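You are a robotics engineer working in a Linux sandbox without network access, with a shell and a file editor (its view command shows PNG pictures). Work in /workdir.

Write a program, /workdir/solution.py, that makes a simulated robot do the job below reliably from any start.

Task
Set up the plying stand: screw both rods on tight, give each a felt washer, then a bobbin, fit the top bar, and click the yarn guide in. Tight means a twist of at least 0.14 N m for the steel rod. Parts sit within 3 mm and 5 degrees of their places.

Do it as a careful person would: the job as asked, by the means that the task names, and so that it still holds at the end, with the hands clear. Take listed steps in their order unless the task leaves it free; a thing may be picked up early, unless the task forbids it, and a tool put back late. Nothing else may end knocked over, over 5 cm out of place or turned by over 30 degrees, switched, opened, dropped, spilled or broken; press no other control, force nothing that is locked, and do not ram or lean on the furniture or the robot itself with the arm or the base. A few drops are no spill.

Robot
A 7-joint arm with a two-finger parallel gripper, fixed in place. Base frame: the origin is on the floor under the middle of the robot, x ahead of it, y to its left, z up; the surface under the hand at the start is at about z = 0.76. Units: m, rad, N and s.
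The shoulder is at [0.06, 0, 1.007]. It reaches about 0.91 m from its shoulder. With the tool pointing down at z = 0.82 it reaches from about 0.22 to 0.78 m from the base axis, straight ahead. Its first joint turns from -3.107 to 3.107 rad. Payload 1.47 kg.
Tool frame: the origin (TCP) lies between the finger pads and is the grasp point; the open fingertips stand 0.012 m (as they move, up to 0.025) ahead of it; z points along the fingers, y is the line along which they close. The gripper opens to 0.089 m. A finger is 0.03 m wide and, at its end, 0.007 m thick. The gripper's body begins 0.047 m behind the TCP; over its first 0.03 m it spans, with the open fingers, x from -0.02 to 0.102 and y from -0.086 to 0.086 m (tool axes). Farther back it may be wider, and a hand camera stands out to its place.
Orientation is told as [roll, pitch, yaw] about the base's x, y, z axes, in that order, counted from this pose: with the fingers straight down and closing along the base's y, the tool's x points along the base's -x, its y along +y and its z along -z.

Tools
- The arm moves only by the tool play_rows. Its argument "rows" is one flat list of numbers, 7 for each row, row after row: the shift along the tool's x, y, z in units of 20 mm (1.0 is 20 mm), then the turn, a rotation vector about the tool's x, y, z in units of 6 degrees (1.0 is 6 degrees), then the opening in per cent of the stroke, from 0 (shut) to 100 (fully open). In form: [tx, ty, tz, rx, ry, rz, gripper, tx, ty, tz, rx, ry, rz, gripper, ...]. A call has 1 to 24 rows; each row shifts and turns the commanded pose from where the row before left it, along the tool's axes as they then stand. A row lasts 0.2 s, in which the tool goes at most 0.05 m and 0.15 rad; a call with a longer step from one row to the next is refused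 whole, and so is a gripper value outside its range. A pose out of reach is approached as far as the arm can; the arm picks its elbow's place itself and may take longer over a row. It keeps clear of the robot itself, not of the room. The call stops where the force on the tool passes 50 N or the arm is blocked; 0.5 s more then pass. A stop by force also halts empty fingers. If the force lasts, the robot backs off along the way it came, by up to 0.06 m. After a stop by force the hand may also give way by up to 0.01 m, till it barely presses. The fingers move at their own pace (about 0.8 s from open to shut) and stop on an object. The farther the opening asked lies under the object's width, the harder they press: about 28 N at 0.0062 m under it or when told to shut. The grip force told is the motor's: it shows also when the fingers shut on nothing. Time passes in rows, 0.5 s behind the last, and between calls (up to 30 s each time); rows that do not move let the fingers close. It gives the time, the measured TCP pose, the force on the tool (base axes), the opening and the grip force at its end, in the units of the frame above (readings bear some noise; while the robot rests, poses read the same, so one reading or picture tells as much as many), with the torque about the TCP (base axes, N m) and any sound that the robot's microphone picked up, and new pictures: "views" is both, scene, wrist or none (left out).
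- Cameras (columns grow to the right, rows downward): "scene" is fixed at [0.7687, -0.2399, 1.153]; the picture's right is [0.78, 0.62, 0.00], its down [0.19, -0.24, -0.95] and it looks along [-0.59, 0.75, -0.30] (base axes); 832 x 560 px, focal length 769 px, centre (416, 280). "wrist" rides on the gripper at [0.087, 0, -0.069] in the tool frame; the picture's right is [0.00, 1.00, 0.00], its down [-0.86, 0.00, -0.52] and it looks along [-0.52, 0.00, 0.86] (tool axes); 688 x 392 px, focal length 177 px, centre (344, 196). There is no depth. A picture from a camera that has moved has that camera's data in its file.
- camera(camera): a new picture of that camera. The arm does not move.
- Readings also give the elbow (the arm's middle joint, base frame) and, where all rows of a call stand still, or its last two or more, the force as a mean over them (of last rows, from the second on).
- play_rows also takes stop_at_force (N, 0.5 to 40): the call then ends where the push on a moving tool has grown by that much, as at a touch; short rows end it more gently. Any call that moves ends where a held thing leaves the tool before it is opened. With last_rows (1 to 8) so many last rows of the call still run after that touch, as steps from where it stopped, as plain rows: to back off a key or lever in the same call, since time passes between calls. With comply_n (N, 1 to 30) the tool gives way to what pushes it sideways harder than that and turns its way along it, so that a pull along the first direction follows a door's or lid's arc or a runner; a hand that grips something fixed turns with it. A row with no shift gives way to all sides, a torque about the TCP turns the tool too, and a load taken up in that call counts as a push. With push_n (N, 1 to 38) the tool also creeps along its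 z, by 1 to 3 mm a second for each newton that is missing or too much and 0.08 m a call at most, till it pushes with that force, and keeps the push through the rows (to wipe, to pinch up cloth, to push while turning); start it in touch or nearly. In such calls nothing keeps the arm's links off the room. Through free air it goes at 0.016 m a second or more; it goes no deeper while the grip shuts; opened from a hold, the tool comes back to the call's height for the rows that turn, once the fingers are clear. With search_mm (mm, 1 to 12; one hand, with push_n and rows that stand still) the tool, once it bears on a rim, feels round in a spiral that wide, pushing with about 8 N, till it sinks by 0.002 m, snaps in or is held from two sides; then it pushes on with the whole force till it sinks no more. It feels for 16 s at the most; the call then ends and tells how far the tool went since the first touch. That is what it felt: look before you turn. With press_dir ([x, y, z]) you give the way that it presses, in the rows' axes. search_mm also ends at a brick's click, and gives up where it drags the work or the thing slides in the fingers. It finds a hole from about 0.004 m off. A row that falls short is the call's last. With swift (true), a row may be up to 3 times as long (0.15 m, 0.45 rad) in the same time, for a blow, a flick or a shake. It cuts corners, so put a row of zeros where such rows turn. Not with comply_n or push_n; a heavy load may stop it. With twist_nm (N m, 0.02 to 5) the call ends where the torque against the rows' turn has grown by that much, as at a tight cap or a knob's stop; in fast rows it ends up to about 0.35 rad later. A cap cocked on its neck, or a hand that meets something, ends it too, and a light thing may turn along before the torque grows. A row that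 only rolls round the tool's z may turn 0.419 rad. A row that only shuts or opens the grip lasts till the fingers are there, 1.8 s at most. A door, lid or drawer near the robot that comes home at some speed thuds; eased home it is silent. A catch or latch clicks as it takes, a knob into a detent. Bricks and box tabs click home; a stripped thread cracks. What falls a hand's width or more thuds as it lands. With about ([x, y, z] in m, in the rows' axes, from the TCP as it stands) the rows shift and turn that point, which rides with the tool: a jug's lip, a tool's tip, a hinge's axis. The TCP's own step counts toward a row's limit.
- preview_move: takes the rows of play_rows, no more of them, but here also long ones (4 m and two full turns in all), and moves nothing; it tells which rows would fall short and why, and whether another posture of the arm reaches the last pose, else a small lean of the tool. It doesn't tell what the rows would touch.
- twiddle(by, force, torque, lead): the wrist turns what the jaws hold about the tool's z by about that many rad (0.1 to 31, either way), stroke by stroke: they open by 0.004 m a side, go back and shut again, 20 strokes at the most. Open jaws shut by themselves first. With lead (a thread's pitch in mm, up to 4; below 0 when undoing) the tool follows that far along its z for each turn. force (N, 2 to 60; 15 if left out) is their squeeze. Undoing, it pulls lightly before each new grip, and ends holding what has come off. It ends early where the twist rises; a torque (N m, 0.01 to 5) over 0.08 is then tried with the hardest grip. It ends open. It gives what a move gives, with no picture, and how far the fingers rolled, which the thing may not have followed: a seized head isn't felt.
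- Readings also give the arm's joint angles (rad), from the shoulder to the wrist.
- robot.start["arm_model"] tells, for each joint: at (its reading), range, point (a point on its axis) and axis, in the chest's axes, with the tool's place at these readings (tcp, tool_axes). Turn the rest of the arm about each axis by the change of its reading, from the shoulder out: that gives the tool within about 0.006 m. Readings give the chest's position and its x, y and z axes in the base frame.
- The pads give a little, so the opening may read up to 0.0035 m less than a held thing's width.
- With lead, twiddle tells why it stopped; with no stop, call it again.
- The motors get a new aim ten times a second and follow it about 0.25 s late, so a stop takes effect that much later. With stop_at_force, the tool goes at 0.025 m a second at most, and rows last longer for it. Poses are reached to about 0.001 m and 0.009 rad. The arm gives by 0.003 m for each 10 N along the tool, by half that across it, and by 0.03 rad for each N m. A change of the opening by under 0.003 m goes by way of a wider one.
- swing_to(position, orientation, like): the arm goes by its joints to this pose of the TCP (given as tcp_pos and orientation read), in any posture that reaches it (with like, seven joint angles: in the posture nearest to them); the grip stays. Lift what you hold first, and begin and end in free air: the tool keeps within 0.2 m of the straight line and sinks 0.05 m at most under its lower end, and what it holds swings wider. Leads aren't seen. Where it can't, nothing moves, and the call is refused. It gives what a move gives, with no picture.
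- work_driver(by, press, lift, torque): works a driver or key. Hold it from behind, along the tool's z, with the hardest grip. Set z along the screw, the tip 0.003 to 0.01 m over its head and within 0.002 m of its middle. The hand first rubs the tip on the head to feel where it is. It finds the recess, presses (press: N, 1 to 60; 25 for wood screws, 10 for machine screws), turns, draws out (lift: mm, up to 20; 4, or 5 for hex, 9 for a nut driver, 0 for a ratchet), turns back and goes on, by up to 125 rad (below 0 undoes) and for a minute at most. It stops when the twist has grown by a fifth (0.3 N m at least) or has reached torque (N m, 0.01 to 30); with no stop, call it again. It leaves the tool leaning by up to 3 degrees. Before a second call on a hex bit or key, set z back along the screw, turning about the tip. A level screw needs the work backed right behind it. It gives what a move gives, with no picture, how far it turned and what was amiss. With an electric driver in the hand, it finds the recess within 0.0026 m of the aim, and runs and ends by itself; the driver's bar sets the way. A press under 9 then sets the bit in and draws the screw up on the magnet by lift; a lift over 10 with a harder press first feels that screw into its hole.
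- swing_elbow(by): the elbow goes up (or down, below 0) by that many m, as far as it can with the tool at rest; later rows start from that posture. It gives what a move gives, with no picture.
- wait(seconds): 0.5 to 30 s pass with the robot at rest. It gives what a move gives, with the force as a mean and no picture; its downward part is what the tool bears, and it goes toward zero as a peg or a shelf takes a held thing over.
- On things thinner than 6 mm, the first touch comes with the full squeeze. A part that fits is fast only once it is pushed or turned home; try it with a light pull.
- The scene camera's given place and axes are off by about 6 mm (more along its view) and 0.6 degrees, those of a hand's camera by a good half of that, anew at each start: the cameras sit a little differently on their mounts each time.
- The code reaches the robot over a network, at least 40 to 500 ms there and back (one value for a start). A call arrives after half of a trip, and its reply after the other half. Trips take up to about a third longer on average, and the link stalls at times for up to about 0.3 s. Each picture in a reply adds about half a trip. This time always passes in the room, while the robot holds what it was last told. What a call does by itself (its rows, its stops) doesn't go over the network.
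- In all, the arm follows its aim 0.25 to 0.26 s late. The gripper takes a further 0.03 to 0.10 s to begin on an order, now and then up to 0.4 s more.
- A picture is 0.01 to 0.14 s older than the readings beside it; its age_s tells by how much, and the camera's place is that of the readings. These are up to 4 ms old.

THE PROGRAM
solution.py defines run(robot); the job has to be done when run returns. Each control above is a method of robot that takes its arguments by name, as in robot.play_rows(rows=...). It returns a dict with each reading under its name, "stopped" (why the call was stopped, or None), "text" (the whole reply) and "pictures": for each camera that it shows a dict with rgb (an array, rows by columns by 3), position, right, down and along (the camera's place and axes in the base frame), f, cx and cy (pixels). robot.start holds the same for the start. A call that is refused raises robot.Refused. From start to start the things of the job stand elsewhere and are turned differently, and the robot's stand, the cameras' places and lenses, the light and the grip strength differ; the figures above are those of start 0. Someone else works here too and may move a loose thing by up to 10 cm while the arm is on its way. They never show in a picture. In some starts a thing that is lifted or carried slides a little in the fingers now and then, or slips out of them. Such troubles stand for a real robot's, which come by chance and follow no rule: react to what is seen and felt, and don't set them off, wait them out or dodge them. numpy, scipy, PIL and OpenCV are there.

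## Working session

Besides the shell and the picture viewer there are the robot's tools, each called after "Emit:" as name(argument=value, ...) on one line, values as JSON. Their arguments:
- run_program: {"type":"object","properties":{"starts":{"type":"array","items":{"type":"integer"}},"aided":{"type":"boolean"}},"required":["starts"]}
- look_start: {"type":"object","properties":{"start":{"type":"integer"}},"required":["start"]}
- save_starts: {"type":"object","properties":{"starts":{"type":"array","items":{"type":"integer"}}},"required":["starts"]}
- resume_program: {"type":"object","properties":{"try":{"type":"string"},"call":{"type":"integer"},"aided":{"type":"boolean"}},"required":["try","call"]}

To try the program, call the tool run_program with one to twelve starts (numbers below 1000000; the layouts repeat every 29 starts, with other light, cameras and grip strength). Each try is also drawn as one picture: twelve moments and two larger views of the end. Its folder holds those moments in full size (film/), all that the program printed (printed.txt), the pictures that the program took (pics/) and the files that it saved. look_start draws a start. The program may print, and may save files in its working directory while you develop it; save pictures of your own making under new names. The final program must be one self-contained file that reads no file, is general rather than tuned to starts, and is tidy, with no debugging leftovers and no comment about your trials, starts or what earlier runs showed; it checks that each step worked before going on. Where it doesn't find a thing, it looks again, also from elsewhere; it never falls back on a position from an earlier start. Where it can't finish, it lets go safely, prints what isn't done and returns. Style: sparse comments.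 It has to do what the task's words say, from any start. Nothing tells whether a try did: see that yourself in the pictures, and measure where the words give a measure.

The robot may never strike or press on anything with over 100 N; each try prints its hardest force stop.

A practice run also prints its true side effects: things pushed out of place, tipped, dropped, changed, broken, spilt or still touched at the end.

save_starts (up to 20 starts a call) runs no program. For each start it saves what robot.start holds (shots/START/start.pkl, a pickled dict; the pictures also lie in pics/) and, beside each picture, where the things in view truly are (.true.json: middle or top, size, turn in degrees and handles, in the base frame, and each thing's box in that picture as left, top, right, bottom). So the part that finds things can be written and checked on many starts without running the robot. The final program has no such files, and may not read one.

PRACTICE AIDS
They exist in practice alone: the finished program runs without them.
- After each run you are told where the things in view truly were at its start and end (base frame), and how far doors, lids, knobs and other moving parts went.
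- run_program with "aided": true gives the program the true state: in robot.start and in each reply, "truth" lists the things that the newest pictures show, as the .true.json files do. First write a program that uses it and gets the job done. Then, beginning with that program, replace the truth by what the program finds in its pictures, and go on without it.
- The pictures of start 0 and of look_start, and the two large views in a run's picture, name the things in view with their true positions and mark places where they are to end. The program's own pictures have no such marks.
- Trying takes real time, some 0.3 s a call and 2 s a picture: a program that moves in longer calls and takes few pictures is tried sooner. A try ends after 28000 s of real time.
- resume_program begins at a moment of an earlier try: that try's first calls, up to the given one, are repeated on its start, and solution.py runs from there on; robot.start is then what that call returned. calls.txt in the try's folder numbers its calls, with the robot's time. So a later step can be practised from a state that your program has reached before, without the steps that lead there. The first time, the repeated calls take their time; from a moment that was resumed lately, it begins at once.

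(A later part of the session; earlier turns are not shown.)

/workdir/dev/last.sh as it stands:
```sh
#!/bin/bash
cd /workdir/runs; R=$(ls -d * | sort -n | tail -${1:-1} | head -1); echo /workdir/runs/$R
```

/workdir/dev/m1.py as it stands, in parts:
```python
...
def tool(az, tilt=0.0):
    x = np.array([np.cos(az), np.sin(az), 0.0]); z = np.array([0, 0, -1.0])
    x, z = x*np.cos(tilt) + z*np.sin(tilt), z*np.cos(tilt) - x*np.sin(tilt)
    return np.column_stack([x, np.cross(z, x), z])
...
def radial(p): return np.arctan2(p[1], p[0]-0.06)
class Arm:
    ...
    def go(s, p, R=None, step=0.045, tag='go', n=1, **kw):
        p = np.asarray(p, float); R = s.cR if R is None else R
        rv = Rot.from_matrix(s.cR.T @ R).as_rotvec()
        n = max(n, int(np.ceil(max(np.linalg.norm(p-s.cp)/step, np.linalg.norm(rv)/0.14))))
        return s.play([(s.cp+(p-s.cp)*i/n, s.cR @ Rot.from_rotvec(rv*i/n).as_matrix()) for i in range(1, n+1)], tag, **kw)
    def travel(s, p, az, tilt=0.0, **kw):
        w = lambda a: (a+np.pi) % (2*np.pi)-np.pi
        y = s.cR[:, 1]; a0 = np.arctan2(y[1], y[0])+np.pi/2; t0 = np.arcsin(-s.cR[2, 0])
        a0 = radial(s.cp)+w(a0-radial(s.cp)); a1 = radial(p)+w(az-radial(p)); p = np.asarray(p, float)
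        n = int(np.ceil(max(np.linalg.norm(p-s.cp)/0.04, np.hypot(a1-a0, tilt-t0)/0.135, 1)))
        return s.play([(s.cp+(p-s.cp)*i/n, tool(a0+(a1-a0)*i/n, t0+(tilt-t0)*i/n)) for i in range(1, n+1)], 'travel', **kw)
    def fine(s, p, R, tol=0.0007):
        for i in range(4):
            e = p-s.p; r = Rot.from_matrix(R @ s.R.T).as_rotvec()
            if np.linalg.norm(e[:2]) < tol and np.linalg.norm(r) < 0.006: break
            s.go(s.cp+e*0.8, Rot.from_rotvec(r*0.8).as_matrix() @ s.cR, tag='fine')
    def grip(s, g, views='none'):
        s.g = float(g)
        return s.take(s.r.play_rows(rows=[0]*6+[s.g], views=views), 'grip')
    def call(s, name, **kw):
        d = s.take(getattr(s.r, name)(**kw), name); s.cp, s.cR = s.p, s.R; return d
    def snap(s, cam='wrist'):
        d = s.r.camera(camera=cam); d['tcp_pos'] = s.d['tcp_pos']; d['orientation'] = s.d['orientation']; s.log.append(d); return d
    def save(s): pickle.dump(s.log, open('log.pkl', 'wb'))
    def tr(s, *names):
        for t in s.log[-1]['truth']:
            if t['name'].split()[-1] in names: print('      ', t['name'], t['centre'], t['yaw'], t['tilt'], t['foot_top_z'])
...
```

```bash
cd /workdir; cat > dev/e6.py <<'E'
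def run(robot):
    a = Arm(robot)
    try:
        S = [np.array([0.3367, 0.3826, 0]), np.array([0.2592, 0.4465, 0])]
        def pose(P, az, t, g): return P-tool(az, t) @ np.array(g), tool(az, t)
        def pick(P, az, t, g, gap, name, H=1.03):
            a.g = gap; p, R = pose(np.array(P), az, t, g)
            a.go(np.r_[a.cp[:2], H]); a.travel(np.r_[p[:2], H], az, t)
            a.go(p+UP*0.03); a.snap(); a.go(p, step=0.005, stop_at_force=4); a.fine(p, R)
            a.grip(0, 'both'); a.tr(name)
            a.go(a.cp+UP*0.03, step=0.01); a.call('wait', seconds=1); a.go(np.r_[a.cp[:2], H], views='both'); a.tr(name)
        def over(P, az, t, g, name, H=1.03):
            p, R = pose(np.array(P), az, t, g)
            a.go(np.r_[a.cp[:2], H]); a.travel(np.r_[p[:2], H], az, t); a.go(p); a.fine(p, R); a.snap(); a.snap('scene'); a.tr(name)
        t = D(40); g = [0.007, 0, 0.019]
        for k, (W, az, az2) in enumerate((([0.554, 0.313, 0.789], D(-62), D(-10)), ([0.522, 0.374, 0.789], D(118), D(140)))):
            pick(W, az, t, g, 58, 'washer')
            over(S[k]+UP*0.955, az2, t, g, 'washer')
            a.go(a.cp-UP*0.045, step=0.004, stop_at_force=3, views='both'); a.tr('washer')
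            if k == 0:
                for i in range(4):
                    a.go(np.r_[a.cp[:2], max(a.cp[2]-0.03, 0.826)], step=0.005, stop_at_force=4, views='wrist'); a.tr('washer', 'base')
            else:
                a.go(np.r_[a.cp[:2], 0.826], step=0.005, stop_at_force=5, comply_n=1.5, views='both'); a.tr('washer', 'base')
            a.grip(58, 'both'); a.tr('washer', 'base')
        g = [0, 0, 0]
        for k, B in enumerate(([0.373, 0.239, 0.856], [0.486, 0.592, 0.856])):
            t = D(-15*k); az = radial(B)
            pick(B, az, t, g, 90, 'bobbin', H=1.08)
            az = D(50)
            over(S[k]+UP*(0.952+0.096), az, t, g, 'bobbin', H=1.08)
            a.go(a.cp-UP*0.045, step=0.004, stop_at_force=3, views='both'); a.tr('bobbin')
            a.go(np.r_[a.cp[:2], 0.90], step=0.005, stop_at_force=6, views='both'); a.tr('bobbin', 'base')
            a.grip(80, 'both'); a.tr('bobbin', 'base')
        g = [0, 0, 0.021]
        pick([0.225, 0.605, 0.767], D(45), 0, g, 50, 'bar')
        over((S[0]+S[1])/2+UP*0.958, D(140.5), 0, g, 'bar')
        a.go(a.cp-UP*0.03, step=0.002, stop_at_force=4, views='both'); a.tr('bar')
        a.grip(50, 'both'); a.tr('bar', 'base')
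        t = D(20); g = [0.003, 0, 0.012]
        pick([0.485, 0.315, 0.823], D(28), t, g, 45, 'guide', H=1.05)
        sock = (S[0]+S[1])/2+0.052*np.array([np.cos(D(50.5)), np.sin(D(50.5)), 0])
        over(sock+UP*(0.793+0.059), D(50.5), t, g, 'guide', H=1.05)
        for f in (3, 5, 5, 5, 5):
            a.go(a.cp-UP*0.022, step=0.002, stop_at_force=f, views='both'); a.tr('guide', 'base')
        a.go(a.cp+UP*0.01, step=0.001, stop_at_force=20, views='scene'); a.tr('guide', 'base')
        a.grip(45)
        a.go(np.r_[a.cp[:2], 1.05], views='both')
    finally:
        a.save()
E
cat dev/m1.py dev/e6.py > solution.py
```

```text
(no output)
```

Emit:
resume_program(try="runs/007_start0", call=106, aided=true)

```text
start 0: the program ran to its end; ended at 660 s after 128 calls; force stops 0; side effects: none; picture: runs/009_start0/film.png
truly, at the start (base frame, m): plying stand base middle [0.309, 0.428, 0.779], turned 140.0 degrees; felt washer middle [0.522, 0.374, 0.789], turned -62.0 degrees; plying bobbin middle [0.373, 0.239, 0.81], turned -178.0 degrees; felt washer middle [0.554, 0.313, 0.789], turned -62.0 degrees; plying bobbin middle [0.486, 0.592, 0.81], turned -112.0 degrees; top bar middle [0.225, 0.605, 0.767], turned -135.0 degrees; steel rod middle [0.577, 0.398, 0.856], turned -62.0 degrees; steel rod middle [0.605, 0.345, 0.856], turned -62.0 degrees; yarn guide middle [0.485, 0.315, 0.81], turned -62.0 degrees; parts board middle [0.538, 0.343, 0.775], turned -62.0 degrees
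truly, at the end (base frame, m): plying stand base middle [0.308, 0.427, 0.779], turned 141.0 degrees; felt washer middle [0.573, 0.383, 0.789], turned -97.0 degrees; plying bobbin middle [0.336, 0.382, 0.861], turned -163.0 degrees; felt washer middle [0.337, 0.382, 0.808], turned 4.0 degrees; plying bobbin middle [0.258, 0.445, 0.855], turned -117.0 degrees; top bar middle [0.299, 0.415, 0.931], turned -39.0 degrees; steel rod middle [0.259, 0.446, 0.867], turned -84.0 degrees; steel rod middle [0.337, 0.383, 0.867], turned -66.0 degrees; yarn guide middle [0.521, 0.335, 0.81], turned -76.0 degrees; ball winder core middle [0.473, 0.714, 0.807], turned -45.0 degrees; parts board middle [0.58, 0.349, 0.775], turned -76.0 degrees; ball winder core middle [0.572, 0.7, 0.807], turned -45.0 degrees
truly, parts that move: ball winder crank turns from 0 (shut) to 360 (open) degrees: 0 at the start, 0 to 0 on the way, 0 at the end; ball winder chuck turns from 0 (shut) to 360 (open) degrees: 0 at the start, 0 to 0 on the way, 0 at the end; ball winder guide arm turns from 0 (shut) to 75 (open) degrees: 0 at the start, 0 to 0 on the way, 0 at the end
856]
122 go t 647.2 [0.3325, 0.4544, 0.8205] [0.0, -0.347, -2.262] F [0.1, -0.2, -0.4] [-0.01, 0.02, -0.01] gap 0.0 23.0 q7 0.229 None []
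       plying stand base [0.308, 0.427, 0.779] 141.0 0 [0.76, 0.798]
       yarn guide [0.521, 0.335, 0.81] -76.0 0 [0.764, 0.856]
123 go t 649.3 [0.3325, 0.4545, 0.8169] [0.0, -0.347, -2.262] F [0.1, -0.6, 0.6] [0.0, -0.01, 0.03] gap 0.0 21.7 q7 0.229 stopped in row 5: the force on the tool changed by as much as was asked; the commanded pose now lies on the row's line, as far along as the tool got ["stopped in row 5: the force on the tool changed by as much as was asked; the commanded pose now lies on the row's line, as far along as the tool got"]
       plying stand base [0.308, 0.427, 0.779] 141.0 0 [0.76, 0.798]
       yarn guide [0.521, 0.335, 0.81] -76.0 0 [0.764, 0.856]
124 go t 650.9 [0.3325, 0.4546, 0.8169] [0.0, -0.347, -2.262] F [-0.1, 0.0, 0.5] [0.0, -0.02, -0.04] gap 0.0 22.0 q7 0.229 stopped in row 3: the force on the tool changed by as much as was asked; the commanded pose now lies on the row's line, as far along as the tool got ["stopped in row 3: the force on the tool changed by as much as was asked; the commanded pose now lies on the row's line, as far along as the tool got"]
       plying stand base [0.308, 0.427, 0.779] 141.0 0 [0.76, 0.798]
       yarn guide [0.521, 0.335, 0.81] -76.0 0 [0.764, 0.856]
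125 go t 652.6 [0.3325, 0.4545, 0.8169] [0.0, -0.347, -2.262] F [-0.4, -0.1, 0.3] [-0.01, 0.02, 0.03] gap 0.0 21.7 q7 0.229 stopped in row 3: the force on the tool changed by as much as was asked; the commanded pose now lies on the row's line, as far along as the tool got ["stopped in row 3: the force on the tool changed by as much as was asked; the commanded pose now lies on the row's line, as far along as the tool got"]
       plying stand base [0.308, 0.427, 0.779] 141.0 0 [0.76, 0.798]
       yarn guide [0.521, 0.335, 0.81] -76.0 0 [0.764, 0.856]
126 go t 655.9 [0.3323, 0.4544, 0.8279] [0.0, -0.347, -2.262] F [0.2, 0.2, 0.1] [0.0, 0.03, -0.01] gap 0.0 22.7 q7 0.229 None []
       plying stand base [0.308, 0.427, 0.779] 141.0 0 [0.76, 0.798]
       yarn guide [0.521, 0.335, 0.81] -76.0 0 [0.764, 0.856]
127 grip t 657.7 [0.3323, 0.4544, 0.8277] [0.0, -0.347, -2.262] F [0.5, 0.7, -0.5] [-0.04, 0.01, 0.0] gap 0.0401 0.1 q7 0.229 None ['mean force: [0.02, 0.18, 0.01]']
128 go t 659.5 [0.3323, 0.4565, 1.0521] [-0.002, -0.344, -2.262] F [-0.1, 0.4, -0.4] [-0.01, 0.05, -0.01] gap 0.0401 0.0 q7 0.23 None []
```

```bash
cd /workdir; R=$(dev/last.sh); echo $R; grep -v -E "^[0-9]+ (fine|travel)" $R/printed.txt | sed -e "s/stopped in row \([0-9]*\): the force on the tool changed by as much as was asked; the commanded pose now lies on the row's line, as far along as the tool got/STOP\1/g" -e 's/None \[\]//' -e 's/plying //' | cut -c1-260
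```

```text
/workdir/runs/009_start0
1 go t 436.5 [0.2613, 0.4474, 1.0308] [0.007, 0.002, 1.642] F [-0.4, -0.1, 0.5] [-0.02, 0.02, 0.0] gap 0.0511 0.0 q7 2.655 
3 go t 441.7 [0.5551, 0.3077, 0.8371] [0.002, -0.698, 2.054] F [1.3, -0.2, -0.1] [-0.02, 0.02, 0.03] gap 0.0511 0.1 q7 0.988 
5 go t 445.1 [0.5573, 0.3054, 0.8083] [0.002, -0.696, 2.054] F [-1.3, 0.2, -0.1] [0.0, -0.04, 0.01] gap 0.0511 0.1 q7 0.942 
7 grip t 448.0 [0.5572, 0.3069, 0.808] [0.002, -0.696, 2.063] F [0.0, 0.5, 1.1] [0.0, 0.04, 0.0] gap 0.0377 27.1 q7 0.942 None ['mean force: [-0.15, 0.0, -0.03]']
       felt washer [0.522, 0.374, 0.789] -62.0 0 [0.786, 0.792]
       felt washer [0.554, 0.313, 0.789] -62.0 1 [0.786, 0.792]
8 go t 450.1 [0.5577, 0.3064, 0.838] [0.002, -0.697, 2.061] F [-0.2, 0.2, 0.5] [0.0, -0.04, 0.03] gap 0.0377 27.7 q7 0.981 
9 wait t 451.9 [0.5574, 0.3067, 0.8378] [0.002, -0.696, 2.063] F [0.3, 0.3, 0.4] [0.02, -0.01, -0.03] gap 0.0377 27.7 q7 0.979 None ['mean force: [-0.08, 0.06, 0.03]']
10 go t 453.9 [0.5576, 0.3053, 1.0308] [-0.002, -0.702, 2.063] F [-0.1, 0.6, -0.5] [-0.06, -0.04, 0.01] gap 0.0377 27.9 q7 1.241 
       felt washer [0.522, 0.374, 0.789] -62.0 0 [0.786, 0.792]
       felt washer [0.554, 0.312, 1.012] -62.0 1 [1.009, 1.015]
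11 go t 455.2 [0.5577, 0.3054, 1.0305] [0.0, -0.702, 2.063] F [1.2, 0.2, -0.3] [-0.01, 0.02, 0.0] gap 0.0377 27.8 q7 1.241 None ['mean force: [0.15, 0.25, 0.14]']
13 go t 458.7 [0.3444, 0.3819, 0.9751] [-0.007, -0.698, 2.967] F [1.0, -0.6, 0.1] [-0.01, -0.03, 0.02] gap 0.0377 26.6 q7 0.803 
       felt washer [0.522, 0.374, 0.789] -62.0 0 [0.786, 0.792]
       felt washer [0.336, 0.382, 0.955] -10.0 1 [0.951, 0.958]
17 go t 463.2 [0.3428, 0.3808, 0.9449] [-0.007, -0.698, 2.967] F [1.6, 1.6, -1.3] [0.04, -0.04, -0.02] gap 0.0377 27.3 q7 0.773 STOP9 ["STOP9"]
       felt washer [0.522, 0.374, 0.789] -62.0 0 [0.786, 0.792]
       felt washer [0.336, 0.382, 0.926] -10.0 1 [0.923, 0.929]
18 go t 465.5 [0.3429, 0.3807, 0.9294] [-0.005, -0.698, 2.967] F [1.0, 1.2, -1.4] [0.0, -0.04, -0.03] gap 0.0377 27.6 q7 0.759 STOP6 ["STOP6"]
       stand base [0.308, 0.427, 0.779] 141.0 0 [0.76, 0.798]
       felt washer [0.522, 0.374, 0.789] -62.0 0 [0.786, 0.792]
       felt washer [0.336, 0.382, 0.91] -10.0 1 [0.907, 0.914]
19 go t 467.8 [0.3427, 0.381, 0.899] [-0.006, -0.7, 2.967] F [0.4, 0.6, 0.2] [-0.01, 0.01, 0.01] gap 0.0377 27.7 q7 0.731 
       stand base [0.308, 0.427, 0.779] 141.0 0 [0.76, 0.798]
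       felt washer [0.522, 0.374, 0.789] -62.0 0 [0.786, 0.792]
       felt washer [0.336, 0.382, 0.88] -10.0 1 [0.877, 0.883]
20 go t 469.7 [0.3424, 0.3807, 0.8879] [-0.009, -0.696, 2.967] F [3.1, 4.2, -1.4] [0.06, -0.03, -0.04] gap 0.0377 27.1 q7 0.721 STOP5 ["STOP5"]
       stand base [0.308, 0.427, 0.779] 141.0 0 [0.76, 0.798]
       felt washer [0.522, 0.374, 0.789] -62.0 0 [0.786, 0.792]
       felt washer [0.336, 0.382, 0.869] -10.0 0 [0.866, 0.872]
21 go t 471.2 [0.3424, 0.3808, 0.8847] [-0.005, -0.698, 2.967] F [0.7, 1.7, -0.8] [0.0, -0.03, -0.02] gap 0.0377 27.8 q7 0.719 STOP3 ["STOP3"]
       stand base [0.308, 0.427, 0.779] 141.0 0 [0.76, 0.798]
       felt washer [0.522, 0.374, 0.789] -62.0 0 [0.786, 0.792]
       felt washer [0.336, 0.382, 0.866] -10.0 1 [0.863, 0.869]
22 grip t 472.5 [0.3416, 0.3804, 0.8853] [-0.005, -0.698, 2.967] F [-0.3, 0.8, -0.1] [0.01, 0.02, 0.02] gap 0.0518 0.0 q7 0.717 None ['mean force: [0.11, 0.22, -0.08]']
       stand base [0.308, 0.427, 0.779] 141.0 0 [0.76, 0.798]
       felt washer [0.522, 0.374, 0.789] -62.0 0 [0.786, 0.792]
       felt washer [0.337, 0.382, 0.808] 4.0 0 [0.805, 0.811]
23 go t 474.4 [0.3439, 0.3816, 1.0325] [0.0, -0.698, 2.967] F [0.6, 0.8, 0.5] [-0.03, -0.01, 0.02] gap 0.0518 0.1 q7 0.871 
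25 go t 479.2 [0.3909, 0.3788, 0.8377] [0.002, -0.702, -2.667] F [-0.3, 0.7, 0.8] [0.02, 0.05, -0.01] gap 0.0518 0.0 q7 0.386 
27 go t 482.0 [0.3928, 0.3785, 0.816] [0.0, -0.704, -2.667] F [0.6, 0.8, 1.8] [0.01, 0.01, 0.0] gap 0.0518 0.0 q7 0.377 STOP7 ["STOP7"]
32 grip t 490.6 [0.5194, 0.3798, 0.8061] [-0.004, -0.695, -1.08] F [0.7, -0.2, 0.1] [0.03, -0.04, -0.02] gap 0.0 16.6 q7 -0.778 None ['mean force: [-0.03, 0.13, 0.09]']
       felt washer [0.573, 0.383, 0.789] -97.0 0 [0.786, 0.792]
       felt washer [0.337, 0.382, 0.808] 4.0 0 [0.805, 0.811]
33 go t 492.5 [0.5199, 0.3798, 0.8365] [-0.004, -0.693, -1.08] F [0.3, 0.3, 0.1] [0.03, -0.03, 0.0] gap 0.0 16.9 q7 -0.812 
34 wait t 494.3 [0.5201, 0.3799, 0.8366] [-0.004, -0.695, -1.08] F [0.1, -0.4, 0.2] [0.01, 0.02, 0.0] gap 0.0 16.3 q7 -0.812 None ['mean force: [-0.05, -0.07, 0.0]']
35 go t 496.1 [0.5194, 0.3794, 1.0297] [-0.006, -0.691, -1.078] F [-0.2, 0.2, 0.5] [-0.04, -0.02, -0.03] gap 0.0 16.3 q7 -1.077 
       felt washer [0.573, 0.383, 0.789] -97.0 0 [0.786, 0.792]
       felt washer [0.337, 0.382, 0.808] 4.0 0 [0.805, 0.811]
36 go t 497.5 [0.5193, 0.3797, 1.0294] [-0.003, -0.695, -1.08] F [-0.8, 0.0, -0.7] [0.01, -0.03, -0.01] gap 0.0 16.2 q7 -1.075 None ['mean force: [0.19, 0.18, -0.02]']
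38 go t 501.0 [0.2518, 0.4502, 0.9736] [0.007, -0.703, -0.703] F [-0.3, 0.9, 0.3] [0.0, 0.02, -0.01] gap 0.0 16.6 q7 -0.763 
       felt washer [0.573, 0.383, 0.789] -97.0 0 [0.786, 0.792]
       felt washer [0.337, 0.382, 0.808] 4.0 0 [0.805, 0.811]
43 go t 505.4 [0.2547, 0.4518, 0.9724] [0.007, -0.7, -0.7] F [-1.7, 0.4, 0.8] [0.01, 0.05, 0.0] gap 0.0 16.7 q7 -0.768 STOP3 ["STOP3"]
       felt washer [0.573, 0.383, 0.789] -97.0 0 [0.786, 0.792]
       felt washer [0.337, 0.382, 0.808] 4.0 0 [0.805, 0.811]
44 go t 506.9 [0.2545, 0.4525, 0.9716] [0.013, -0.7, -0.705] F [-0.8, -0.5, 0.7] [0.0, 0.01, 0.04] gap 0.0 16.5 q7 -0.763 STOP2 ["STOP2"]
       stand base [0.308, 0.427, 0.779] 141.0 0 [0.76, 0.798]
       felt washer [0.573, 0.383, 0.789] -97.0 0 [0.786, 0.792]
       felt washer [0.337, 0.382, 0.808] 4.0 0 [0.805, 0.811]
45 grip t 508.5 [0.2547, 0.4523, 0.9715] [0.013, -0.7, -0.705] F [0.3, 0.0, 0.8] [0.03, 0.04, -0.01] gap 0.0517 0.1 q7 -0.763 None ['mean force: [-0.24, -0.11, 0.1]']
       stand base [0.308, 0.427, 0.779] 141.0 0 [0.76, 0.798]
       felt washer [0.573, 0.383, 0.789] -97.0 0 [0.786, 0.792]
       felt washer [0.337, 0.382, 0.808] 4.0 0 [0.805, 0.811]
46 go t 510.3 [0.2553, 0.4515, 1.0788] [0.012, -0.696, -0.705] F [0.4, -0.4, -0.6] [-0.04, -0.01, -0.02] gap 0.0797 0.0 q7 -0.915 
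48 go t 516.0 [0.3753, 0.2389, 0.8877] [-0.002, -0.005, -2.489] F [-0.8, -0.3, 0.0] [-0.03, 0.0, -0.04] gap 0.0797 0.0 q7 -0.031 
50 go t 518.6 [0.3736, 0.2386, 0.8559] [-0.002, -0.003, -2.489] F [0.4, 0.0, -0.8] [-0.05, 0.02, -0.02] gap 0.0797 0.0 q7 -0.021 
52 grip t 521.6 [0.3734, 0.2393, 0.8565] [0.0, -0.002, -2.489] F [-0.5, 0.2, -0.2] [-0.01, 0.02, -0.01] gap 0.0569 27.6 q7 -0.019 None ['mean force: [0.12, -0.09, 0.06]']
       bobbin [0.373, 0.239, 0.81] -177.0 0 [0.76, 0.86]
       bobbin [0.486, 0.592, 0.81] -112.0 0 [0.76, 0.86]
53 go t 523.5 [0.3719, 0.2397, 0.8863] [0.0, -0.002, -2.489] F [-0.5, 0.2, -0.9] [-0.03, 0.04, -0.01] gap 0.0569 27.8 q7 -0.026 
54 wait t 525.4 [0.3719, 0.2397, 0.8861] [0.0, -0.002, -2.489] F [0.5, -0.5, -1.4] [0.02, -0.01, -0.01] gap 0.0569 27.7 q7 -0.026 None ['mean force: [0.0, 0.08, -1.06]']
55 go t 527.3 [0.3729, 0.2393, 1.0798] [-0.002, -0.004, -2.489] F [-0.4, -0.6, -1.1] [0.01, -0.01, 0.02] gap 0.0569 27.8 q7 -0.047 
       bobbin [0.373, 0.239, 1.033] -177.0 0 [0.983, 1.083]
       bobbin [0.486, 0.592, 0.81] -112.0 0 [0.76, 0.86]
56 go t 528.7 [0.3729, 0.2393, 1.0799] [0.0, -0.002, -2.489] F [0.1, -0.6, -0.7] [0.03, 0.0, -0.02] gap 0.0569 28.0 q7 -0.047 None ['mean force: [0.0, -0.19, -1.02]']
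58 go t 531.4 [0.3359, 0.3819, 1.0488] [0.002, 0.009, -2.269] F [-0.1, -0.1, -0.7] [0.04, 0.01, -0.02] gap 0.0564 27.6 q7 0.065 
       bobbin [0.337, 0.382, 0.997] -163.0 0 [0.947, 1.048]
       bobbin [0.486, 0.592, 0.81] -112.0 0 [0.76, 0.86]
63 go t 537.8 [0.3371, 0.3831, 1.003] [0.002, 0.002, -2.269] F [0.7, -0.6, -0.4] [-0.04, 0.03, -0.02] gap 0.0564 27.7 q7 0.07 
       bobbin [0.337, 0.383, 0.953] -163.0 0 [0.903, 1.003]
       bobbin [0.486, 0.592, 0.81] -112.0 0 [0.76, 0.86]
64 go t 543.0 [0.3364, 0.3827, 0.9117] [0.002, 0.005, -2.269] F [1.2, 0.4, 0.0] [0.07, -0.02, 0.0] gap 0.0569 27.7 q7 0.099 STOP21 ["STOP21"]
       stand base [0.308, 0.427, 0.779] 141.0 0 [0.76, 0.798]
       bobbin [0.336, 0.382, 0.861] -163.0 0 [0.811, 0.912]
       bobbin [0.486, 0.592, 0.81] -112.0 0 [0.76, 0.86]
65 grip t 544.7 [0.3365, 0.3828, 0.9117] [0.0, -0.004, -2.269] F [-0.2, -0.6, -0.1] [-0.03, 0.01, -0.01] gap 0.0709 0.0 q7 0.099 None ['mean force: [-0.01, 0.0, -0.14]']
       stand base [0.308, 0.427, 0.779] 141.0 0 [0.76, 0.798]
       bobbin [0.336, 0.382, 0.861] -163.0 0 [0.811, 0.911]
       bobbin [0.486, 0.592, 0.81] -112.0 0 [0.76, 0.86]
66 go t 546.8 [0.3385, 0.3824, 1.0802] [0.0, -0.002, -2.269] F [-0.9, 0.3, 0.2] [0.01, 0.0, 0.06] gap 0.08 0.1 q7 0.065 
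68 go t 552.5 [0.4711, 0.5743, 0.8866] [0.0, 0.237, -2.203] F [0.3, 0.6, -0.4] [0.03, 0.03, -0.04] gap 0.08 0.1 q7 0.143 
70 go t 555.4 [0.4731, 0.5737, 0.8548] [0.0, 0.237, -2.203] F [0.4, -0.6, 0.2] [0.03, 0.01, 0.01] gap 0.08 0.0 q7 0.148 
73 grip t 559.5 [0.4857, 0.5918, 0.8558] [0.002, 0.262, -2.196] F [-0.3, 0.0, -0.5] [0.0, -0.04, -0.04] gap 0.0568 27.2 q7 0.136 None ['mean force: [0.08, -0.32, 0.12]']
       bobbin [0.336, 0.382, 0.861] -163.0 0 [0.811, 0.911]
       bobbin [0.486, 0.592, 0.81] -112.0 0 [0.76, 0.86]
74 go t 561.5 [0.4859, 0.5929, 0.8863] [0.002, 0.26, -2.194] F [-0.7, 0.2, -1.5] [-0.03, 0.0, -0.01] gap 0.0568 27.5 q7 0.127 
75 wait t 563.3 [0.486, 0.5929, 0.8862] [0.002, 0.26, -2.194] F [-0.2, 0.2, -0.8] [0.05, -0.01, 0.01] gap 0.0568 27.5 q7 0.127 None ['mean force: [-0.01, 0.11, -1.12]']
76 go t 566.0 [0.4844, 0.5901, 1.0579] [0.002, 0.26, -2.194] F [-0.2, 0.0, -0.3] [-0.04, 0.0, 0.02] gap 0.0568 27.3 q7 0.035 None ['out of reach, approached as far as the arm can: row 5 (row 5: the arm is stretched; short by 0.021 m and 0.0 rad)']
       bobbin [0.336, 0.382, 0.861] -163.0 0 [0.811, 0.911]
       bobbin [0.485, 0.591, 1.012] -112.0 0 [0.962, 1.062]
77 go t 567.4 [0.4845, 0.5901, 1.0584] [0.002, 0.262, -2.196] F [-0.4, 0.2, -0.5] [-0.01, 0.01, 0.06] gap 0.0568 27.4 q7 0.035 None ['mean force: [-0.19, 0.16, -0.46]']
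79 go t 571.0 [0.2582, 0.4441, 1.0272] [-0.003, 0.267, -2.271] F [0.8, -0.3, -0.8] [0.0, -0.02, 0.0] gap 0.0568 27.0 q7 0.319 
       bobbin [0.336, 0.382, 0.861] -163.0 0 [0.811, 0.911]
       bobbin [0.259, 0.446, 1.001] -117.0 0 [0.951, 1.051]
84 go t 577.3 [0.2593, 0.4457, 1.0018] [0.0, 0.264, -2.267] F [-1.2, -0.7, -1.2] [-0.02, 0.02, -0.01] gap 0.0568 28.0 q7 0.33 
       bobbin [0.336, 0.382, 0.861] -163.0 0 [0.811, 0.911]
       bobbin [0.26, 0.446, 0.956] -117.0 0 [0.906, 1.006]
85 go t 582.9 [0.2588, 0.4454, 0.9011] [0.0, 0.265, -2.269] F [0.2, -0.1, 0.4] [-0.03, -0.07, 0.0] gap 0.0568 27.6 q7 0.408 STOP22 ["STOP22"]
       stand base [0.308, 0.427, 0.779] 141.0 0 [0.76, 0.798]
       bobbin [0.336, 0.382, 0.861] -163.0 0 [0.811, 0.911]
       bobbin [0.259, 0.446, 0.855] -117.0 1 [0.805, 0.906]
86 grip t 584.1 [0.2589, 0.4454, 0.9011] [0.0, 0.264, -2.269] F [0.4, -0.7, 0.4] [0.0, -0.01, -0.02] gap 0.071 0.1 q7 0.407 None ['mean force: [-0.03, -0.14, -0.03]']
       stand base [0.308, 0.427, 0.779] 141.0 0 [0.76, 0.798]
       bobbin [0.336, 0.382, 0.861] -163.0 0 [0.811, 0.911]
       bobbin [0.258, 0.445, 0.855] -117.0 0 [0.805, 0.905]
87 go t 585.9 [0.2591, 0.4453, 1.0317] [-0.002, 0.265, -2.269] F [-0.3, 0.5, 0.1] [-0.01, 0.02, -0.02] gap 0.0448 0.1 q7 0.314 
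89 go t 589.6 [0.2244, 0.6022, 0.8179] [0.001, -0.002, -2.36] F [0.2, -0.2, 0.6] [0.0, -0.03, -0.03] gap 0.0448 0.0 q7 0.66 
91 go t 592.2 [0.225, 0.6052, 0.7882] [0.001, -0.002, -2.36] F [-1.5, 0.5, 0.1] [0.03, -0.01, 0.01] gap 0.0448 0.1 q7 0.668 
92 grip t 593.6 [0.2249, 0.6052, 0.7884] [0.001, 0.0, -2.36] F [0.8, -0.2, -0.2] [0.0, 0.0, 0.01] gap 0.0221 27.8 q7 0.668 None ['mean force: [0.23, -0.22, 0.16]']
       top bar [0.225, 0.605, 0.767] -135.0 0 [0.76, 0.774]
93 go t 595.5 [0.2249, 0.6054, 0.8184] [-0.001, -0.002, -2.36] F [-0.2, 0.6, -0.5] [0.02, -0.01, 0.04] gap 0.0221 27.8 q7 0.66 
94 wait t 597.3 [0.225, 0.6055, 0.8185] [0.001, -0.002, -2.36] F [0.6, 0.5, -1.0] [0.02, 0.0, 0.02] gap 0.0221 27.9 q7 0.66 None ['mean force: [-0.01, 0.02, -0.1]']
95 go t 599.3 [0.2253, 0.6056, 1.03] [0.001, 0.0, -2.36] F [0.2, 0.0, 0.2] [0.0, 0.01, -0.02] gap 0.0221 28.1 q7 0.613 
       top bar [0.225, 0.605, 1.009] -135.0 0 [1.002, 1.016]
96 go t 600.5 [0.2252, 0.6056, 1.0289] [0.001, -0.002, -2.36] F [-1.0, 0.3, 0.5] [0.0, -0.03, 0.0] gap 0.0221 27.9 q7 0.614 None ['mean force: [-0.11, 0.3, -0.34]']
98 go t 605.1 [0.2987, 0.4131, 0.9774] [0.004, 0.002, -0.688] F [0.2, 0.3, -0.4] [0.02, -0.03, -0.02] gap 0.0221 27.4 q7 -1.401 
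       top bar [0.299, 0.414, 0.958] -39.0 0 [0.951, 0.966]
104 go t 613.0 [0.2981, 0.4148, 0.9526] [0.002, 0.002, -0.686] F [-0.4, -1.1, 0.1] [-0.05, 0.05, 0.1] gap 0.0221 27.7 q7 -1.391 STOP16 ["STOP16"]
       top bar [0.299, 0.415, 0.931] -39.0 0 [0.924, 0.939]
105 grip t 614.7 [0.2991, 0.4153, 0.9527] [0.002, 0.002, -0.686] F [0.7, -0.3, -1.2] [-0.01, 0.0, -0.03] gap 0.0442 0.1 q7 -1.391 None ['mean force: [-0.08, -0.18, -0.12]']
       stand base [0.308, 0.427, 0.779] 141.0 0 [0.76, 0.798]
       top bar [0.299, 0.415, 0.931] -39.0 0 [0.924, 0.938]
106 go t 616.6 [0.2985, 0.415, 1.0503] [0.002, 0.002, -0.686] F [-0.8, 0.7, 0.1] [-0.03, -0.01, -0.02] gap 0.0398 0.0 q7 -1.41 
108 go t 622.6 [0.4855, 0.3165, 0.8688] [0.0, -0.35, -2.66] F [0.7, -0.1, 1.3] [0.0, 0.0, 0.01] gap 0.0398 0.0 q7 0.178 
110 go t 626.1 [0.4861, 0.3156, 0.8372] [0.0, -0.35, -2.66] F [-1.2, 0.0, 0.6] [0.0, -0.03, -0.01] gap 0.0398 0.1 q7 0.176 
112 grip t 628.6 [0.4863, 0.3154, 0.8361] [0.0, -0.351, -2.651] F [-0.4, -1.0, 0.9] [0.01, 0.02, 0.01] gap 0.0 22.3 q7 0.171 None ['mean force: [-0.12, 0.02, -0.12]']
       yarn guide [0.521, 0.335, 0.81] -76.0 0 [0.764, 0.856]
113 go t 630.5 [0.4854, 0.3166, 0.8651] [0.0, -0.351, -2.65] F [-0.2, -0.1, -0.5] [0.03, -0.02, -0.01] gap 0.0 23.2 q7 0.173 
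114 wait t 632.2 [0.4855, 0.3165, 0.865] [0.0, -0.351, -2.651] F [0.6, 0.3, -0.2] [-0.01, -0.01, 0.0] gap 0.0 22.8 q7 0.173 None ['mean force: [-0.14, -0.01, -0.09]']
115 go t 634.0 [0.4843, 0.3162, 1.0498] [0.0, -0.351, -2.65] F [0.5, 0.7, -0.5] [-0.01, 0.01, -0.02] gap 0.0 22.8 q7 0.185 
       yarn guide [0.521, 0.335, 0.81] -76.0 0 [0.764, 0.856]
116 go t 635.4 [0.4846, 0.3161, 1.0501] [0.0, -0.351, -2.651] F [-0.8, 0.5, -0.1] [0.02, 0.01, 0.02] gap 0.0 22.5 q7 0.185 None ['mean force: [0.1, 0.3, 0.22]']
118 go t 639.5 [0.3322, 0.4554, 0.8612] [0.0, -0.349, -2.262] F [-1.1, 0.3, 0.8] [-0.02, -0.01, -0.01] gap 0.0 22.7 q7 0.225 
       yarn guide [0.521, 0.335, 0.81] -76.0 0 [0.764, 0.856]
121 go t 643.6 [0.3321, 0.4548, 0.8432] [0.0, -0.347, -2.262] F [0.3, 0.1, -0.9] [-0.01, -0.02, -0.01] gap 0.0 22.8 q7 0.227 
       stand base [0.308, 0.427, 0.779] 141.0 0 [0.76, 0.798]
       yarn guide [0.521, 0.335, 0.81] -76.0 0 [0.764, 0.856]
122 go t 647.2 [0.3325, 0.4544, 0.8205] [0.0, -0.347, -2.262] F [0.1, -0.2, -0.4] [-0.01, 0.02, -0.01] gap 0.0 23.0 q7 0.229 
       stand base [0.308, 0.427, 0.779] 141.0 0 [0.76, 0.798]
       yarn guide [0.521, 0.335, 0.81] -76.0 0 [0.764, 0.856]
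123 go t 649.3 [0.3325, 0.4545, 0.8169] [0.0, -0.347, -2.262] F [0.1, -0.6, 0.6] [0.0, -0.01, 0.03] gap 0.0 21.7 q7 0.229 STOP5 ["STOP5"]
       stand base [0.308, 0.427, 0.779] 141.0 0 [0.76, 0.798]
       yarn guide [0.521, 0.335, 0.81] -76.0 0 [0.764, 0.856]
124 go t 650.9 [0.3325, 0.4546, 0.8169] [0.0, -0.347, -2.262] F [-0.1, 0.0, 0.5] [0.0, -0.02, -0.04] gap 0.0 22.0 q7 0.229 STOP3 ["STOP3"]
       stand base [0.308, 0.427, 0.779] 141.0 0 [0.76, 0.798]
       yarn guide [0.521, 0.335, 0.81] -76.0 0 [0.764, 0.856]
125 go t 652.6 [0.3325, 0.4545, 0.8169] [0.0, -0.347, -2.262] F [-0.4, -0.1, 0.3] [-0.01, 0.02, 0.03] gap 0.0 21.7 q7 0.229 STOP3 ["STOP3"]
       stand base [0.308, 0.427, 0.779] 141.0 0 [0.76, 0.798]
       yarn guide [0.521, 0.335, 0.81] -76.0 0 [0.764, 0.856]
126 go t 655.9 [0.3323, 0.4544, 0.8279] [0.0, -0.347, -2.262] F [0.2, 0.2, 0.1] [0.0, 0.03, -0.01] gap 0.0 22.7 q7 0.229 
       stand base [0.308, 0.427, 0.779] 141.0 0 [0.76, 0.798]
       yarn guide [0.521, 0.335, 0.81] -76.0 0 [0.764, 0.856]
127 grip t 657.7 [0.3323, 0.4544, 0.8277] [0.0, -0.347, -2.262] F [0.5, 0.7, -0.5] [-0.04, 0.01, 0.0] gap 0.0401 0.1 q7 0.229 None ['mean force: [0.02, 0.18, 0.01]']
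128 go t 659.5 [0.3323, 0.4565, 1.0521] [-0.002, -0.344, -2.262] F [-0.1, 0.4, -0.4] [-0.01, 0.05, -0.01] gap 0.0401 0.0 q7 0.23 
```

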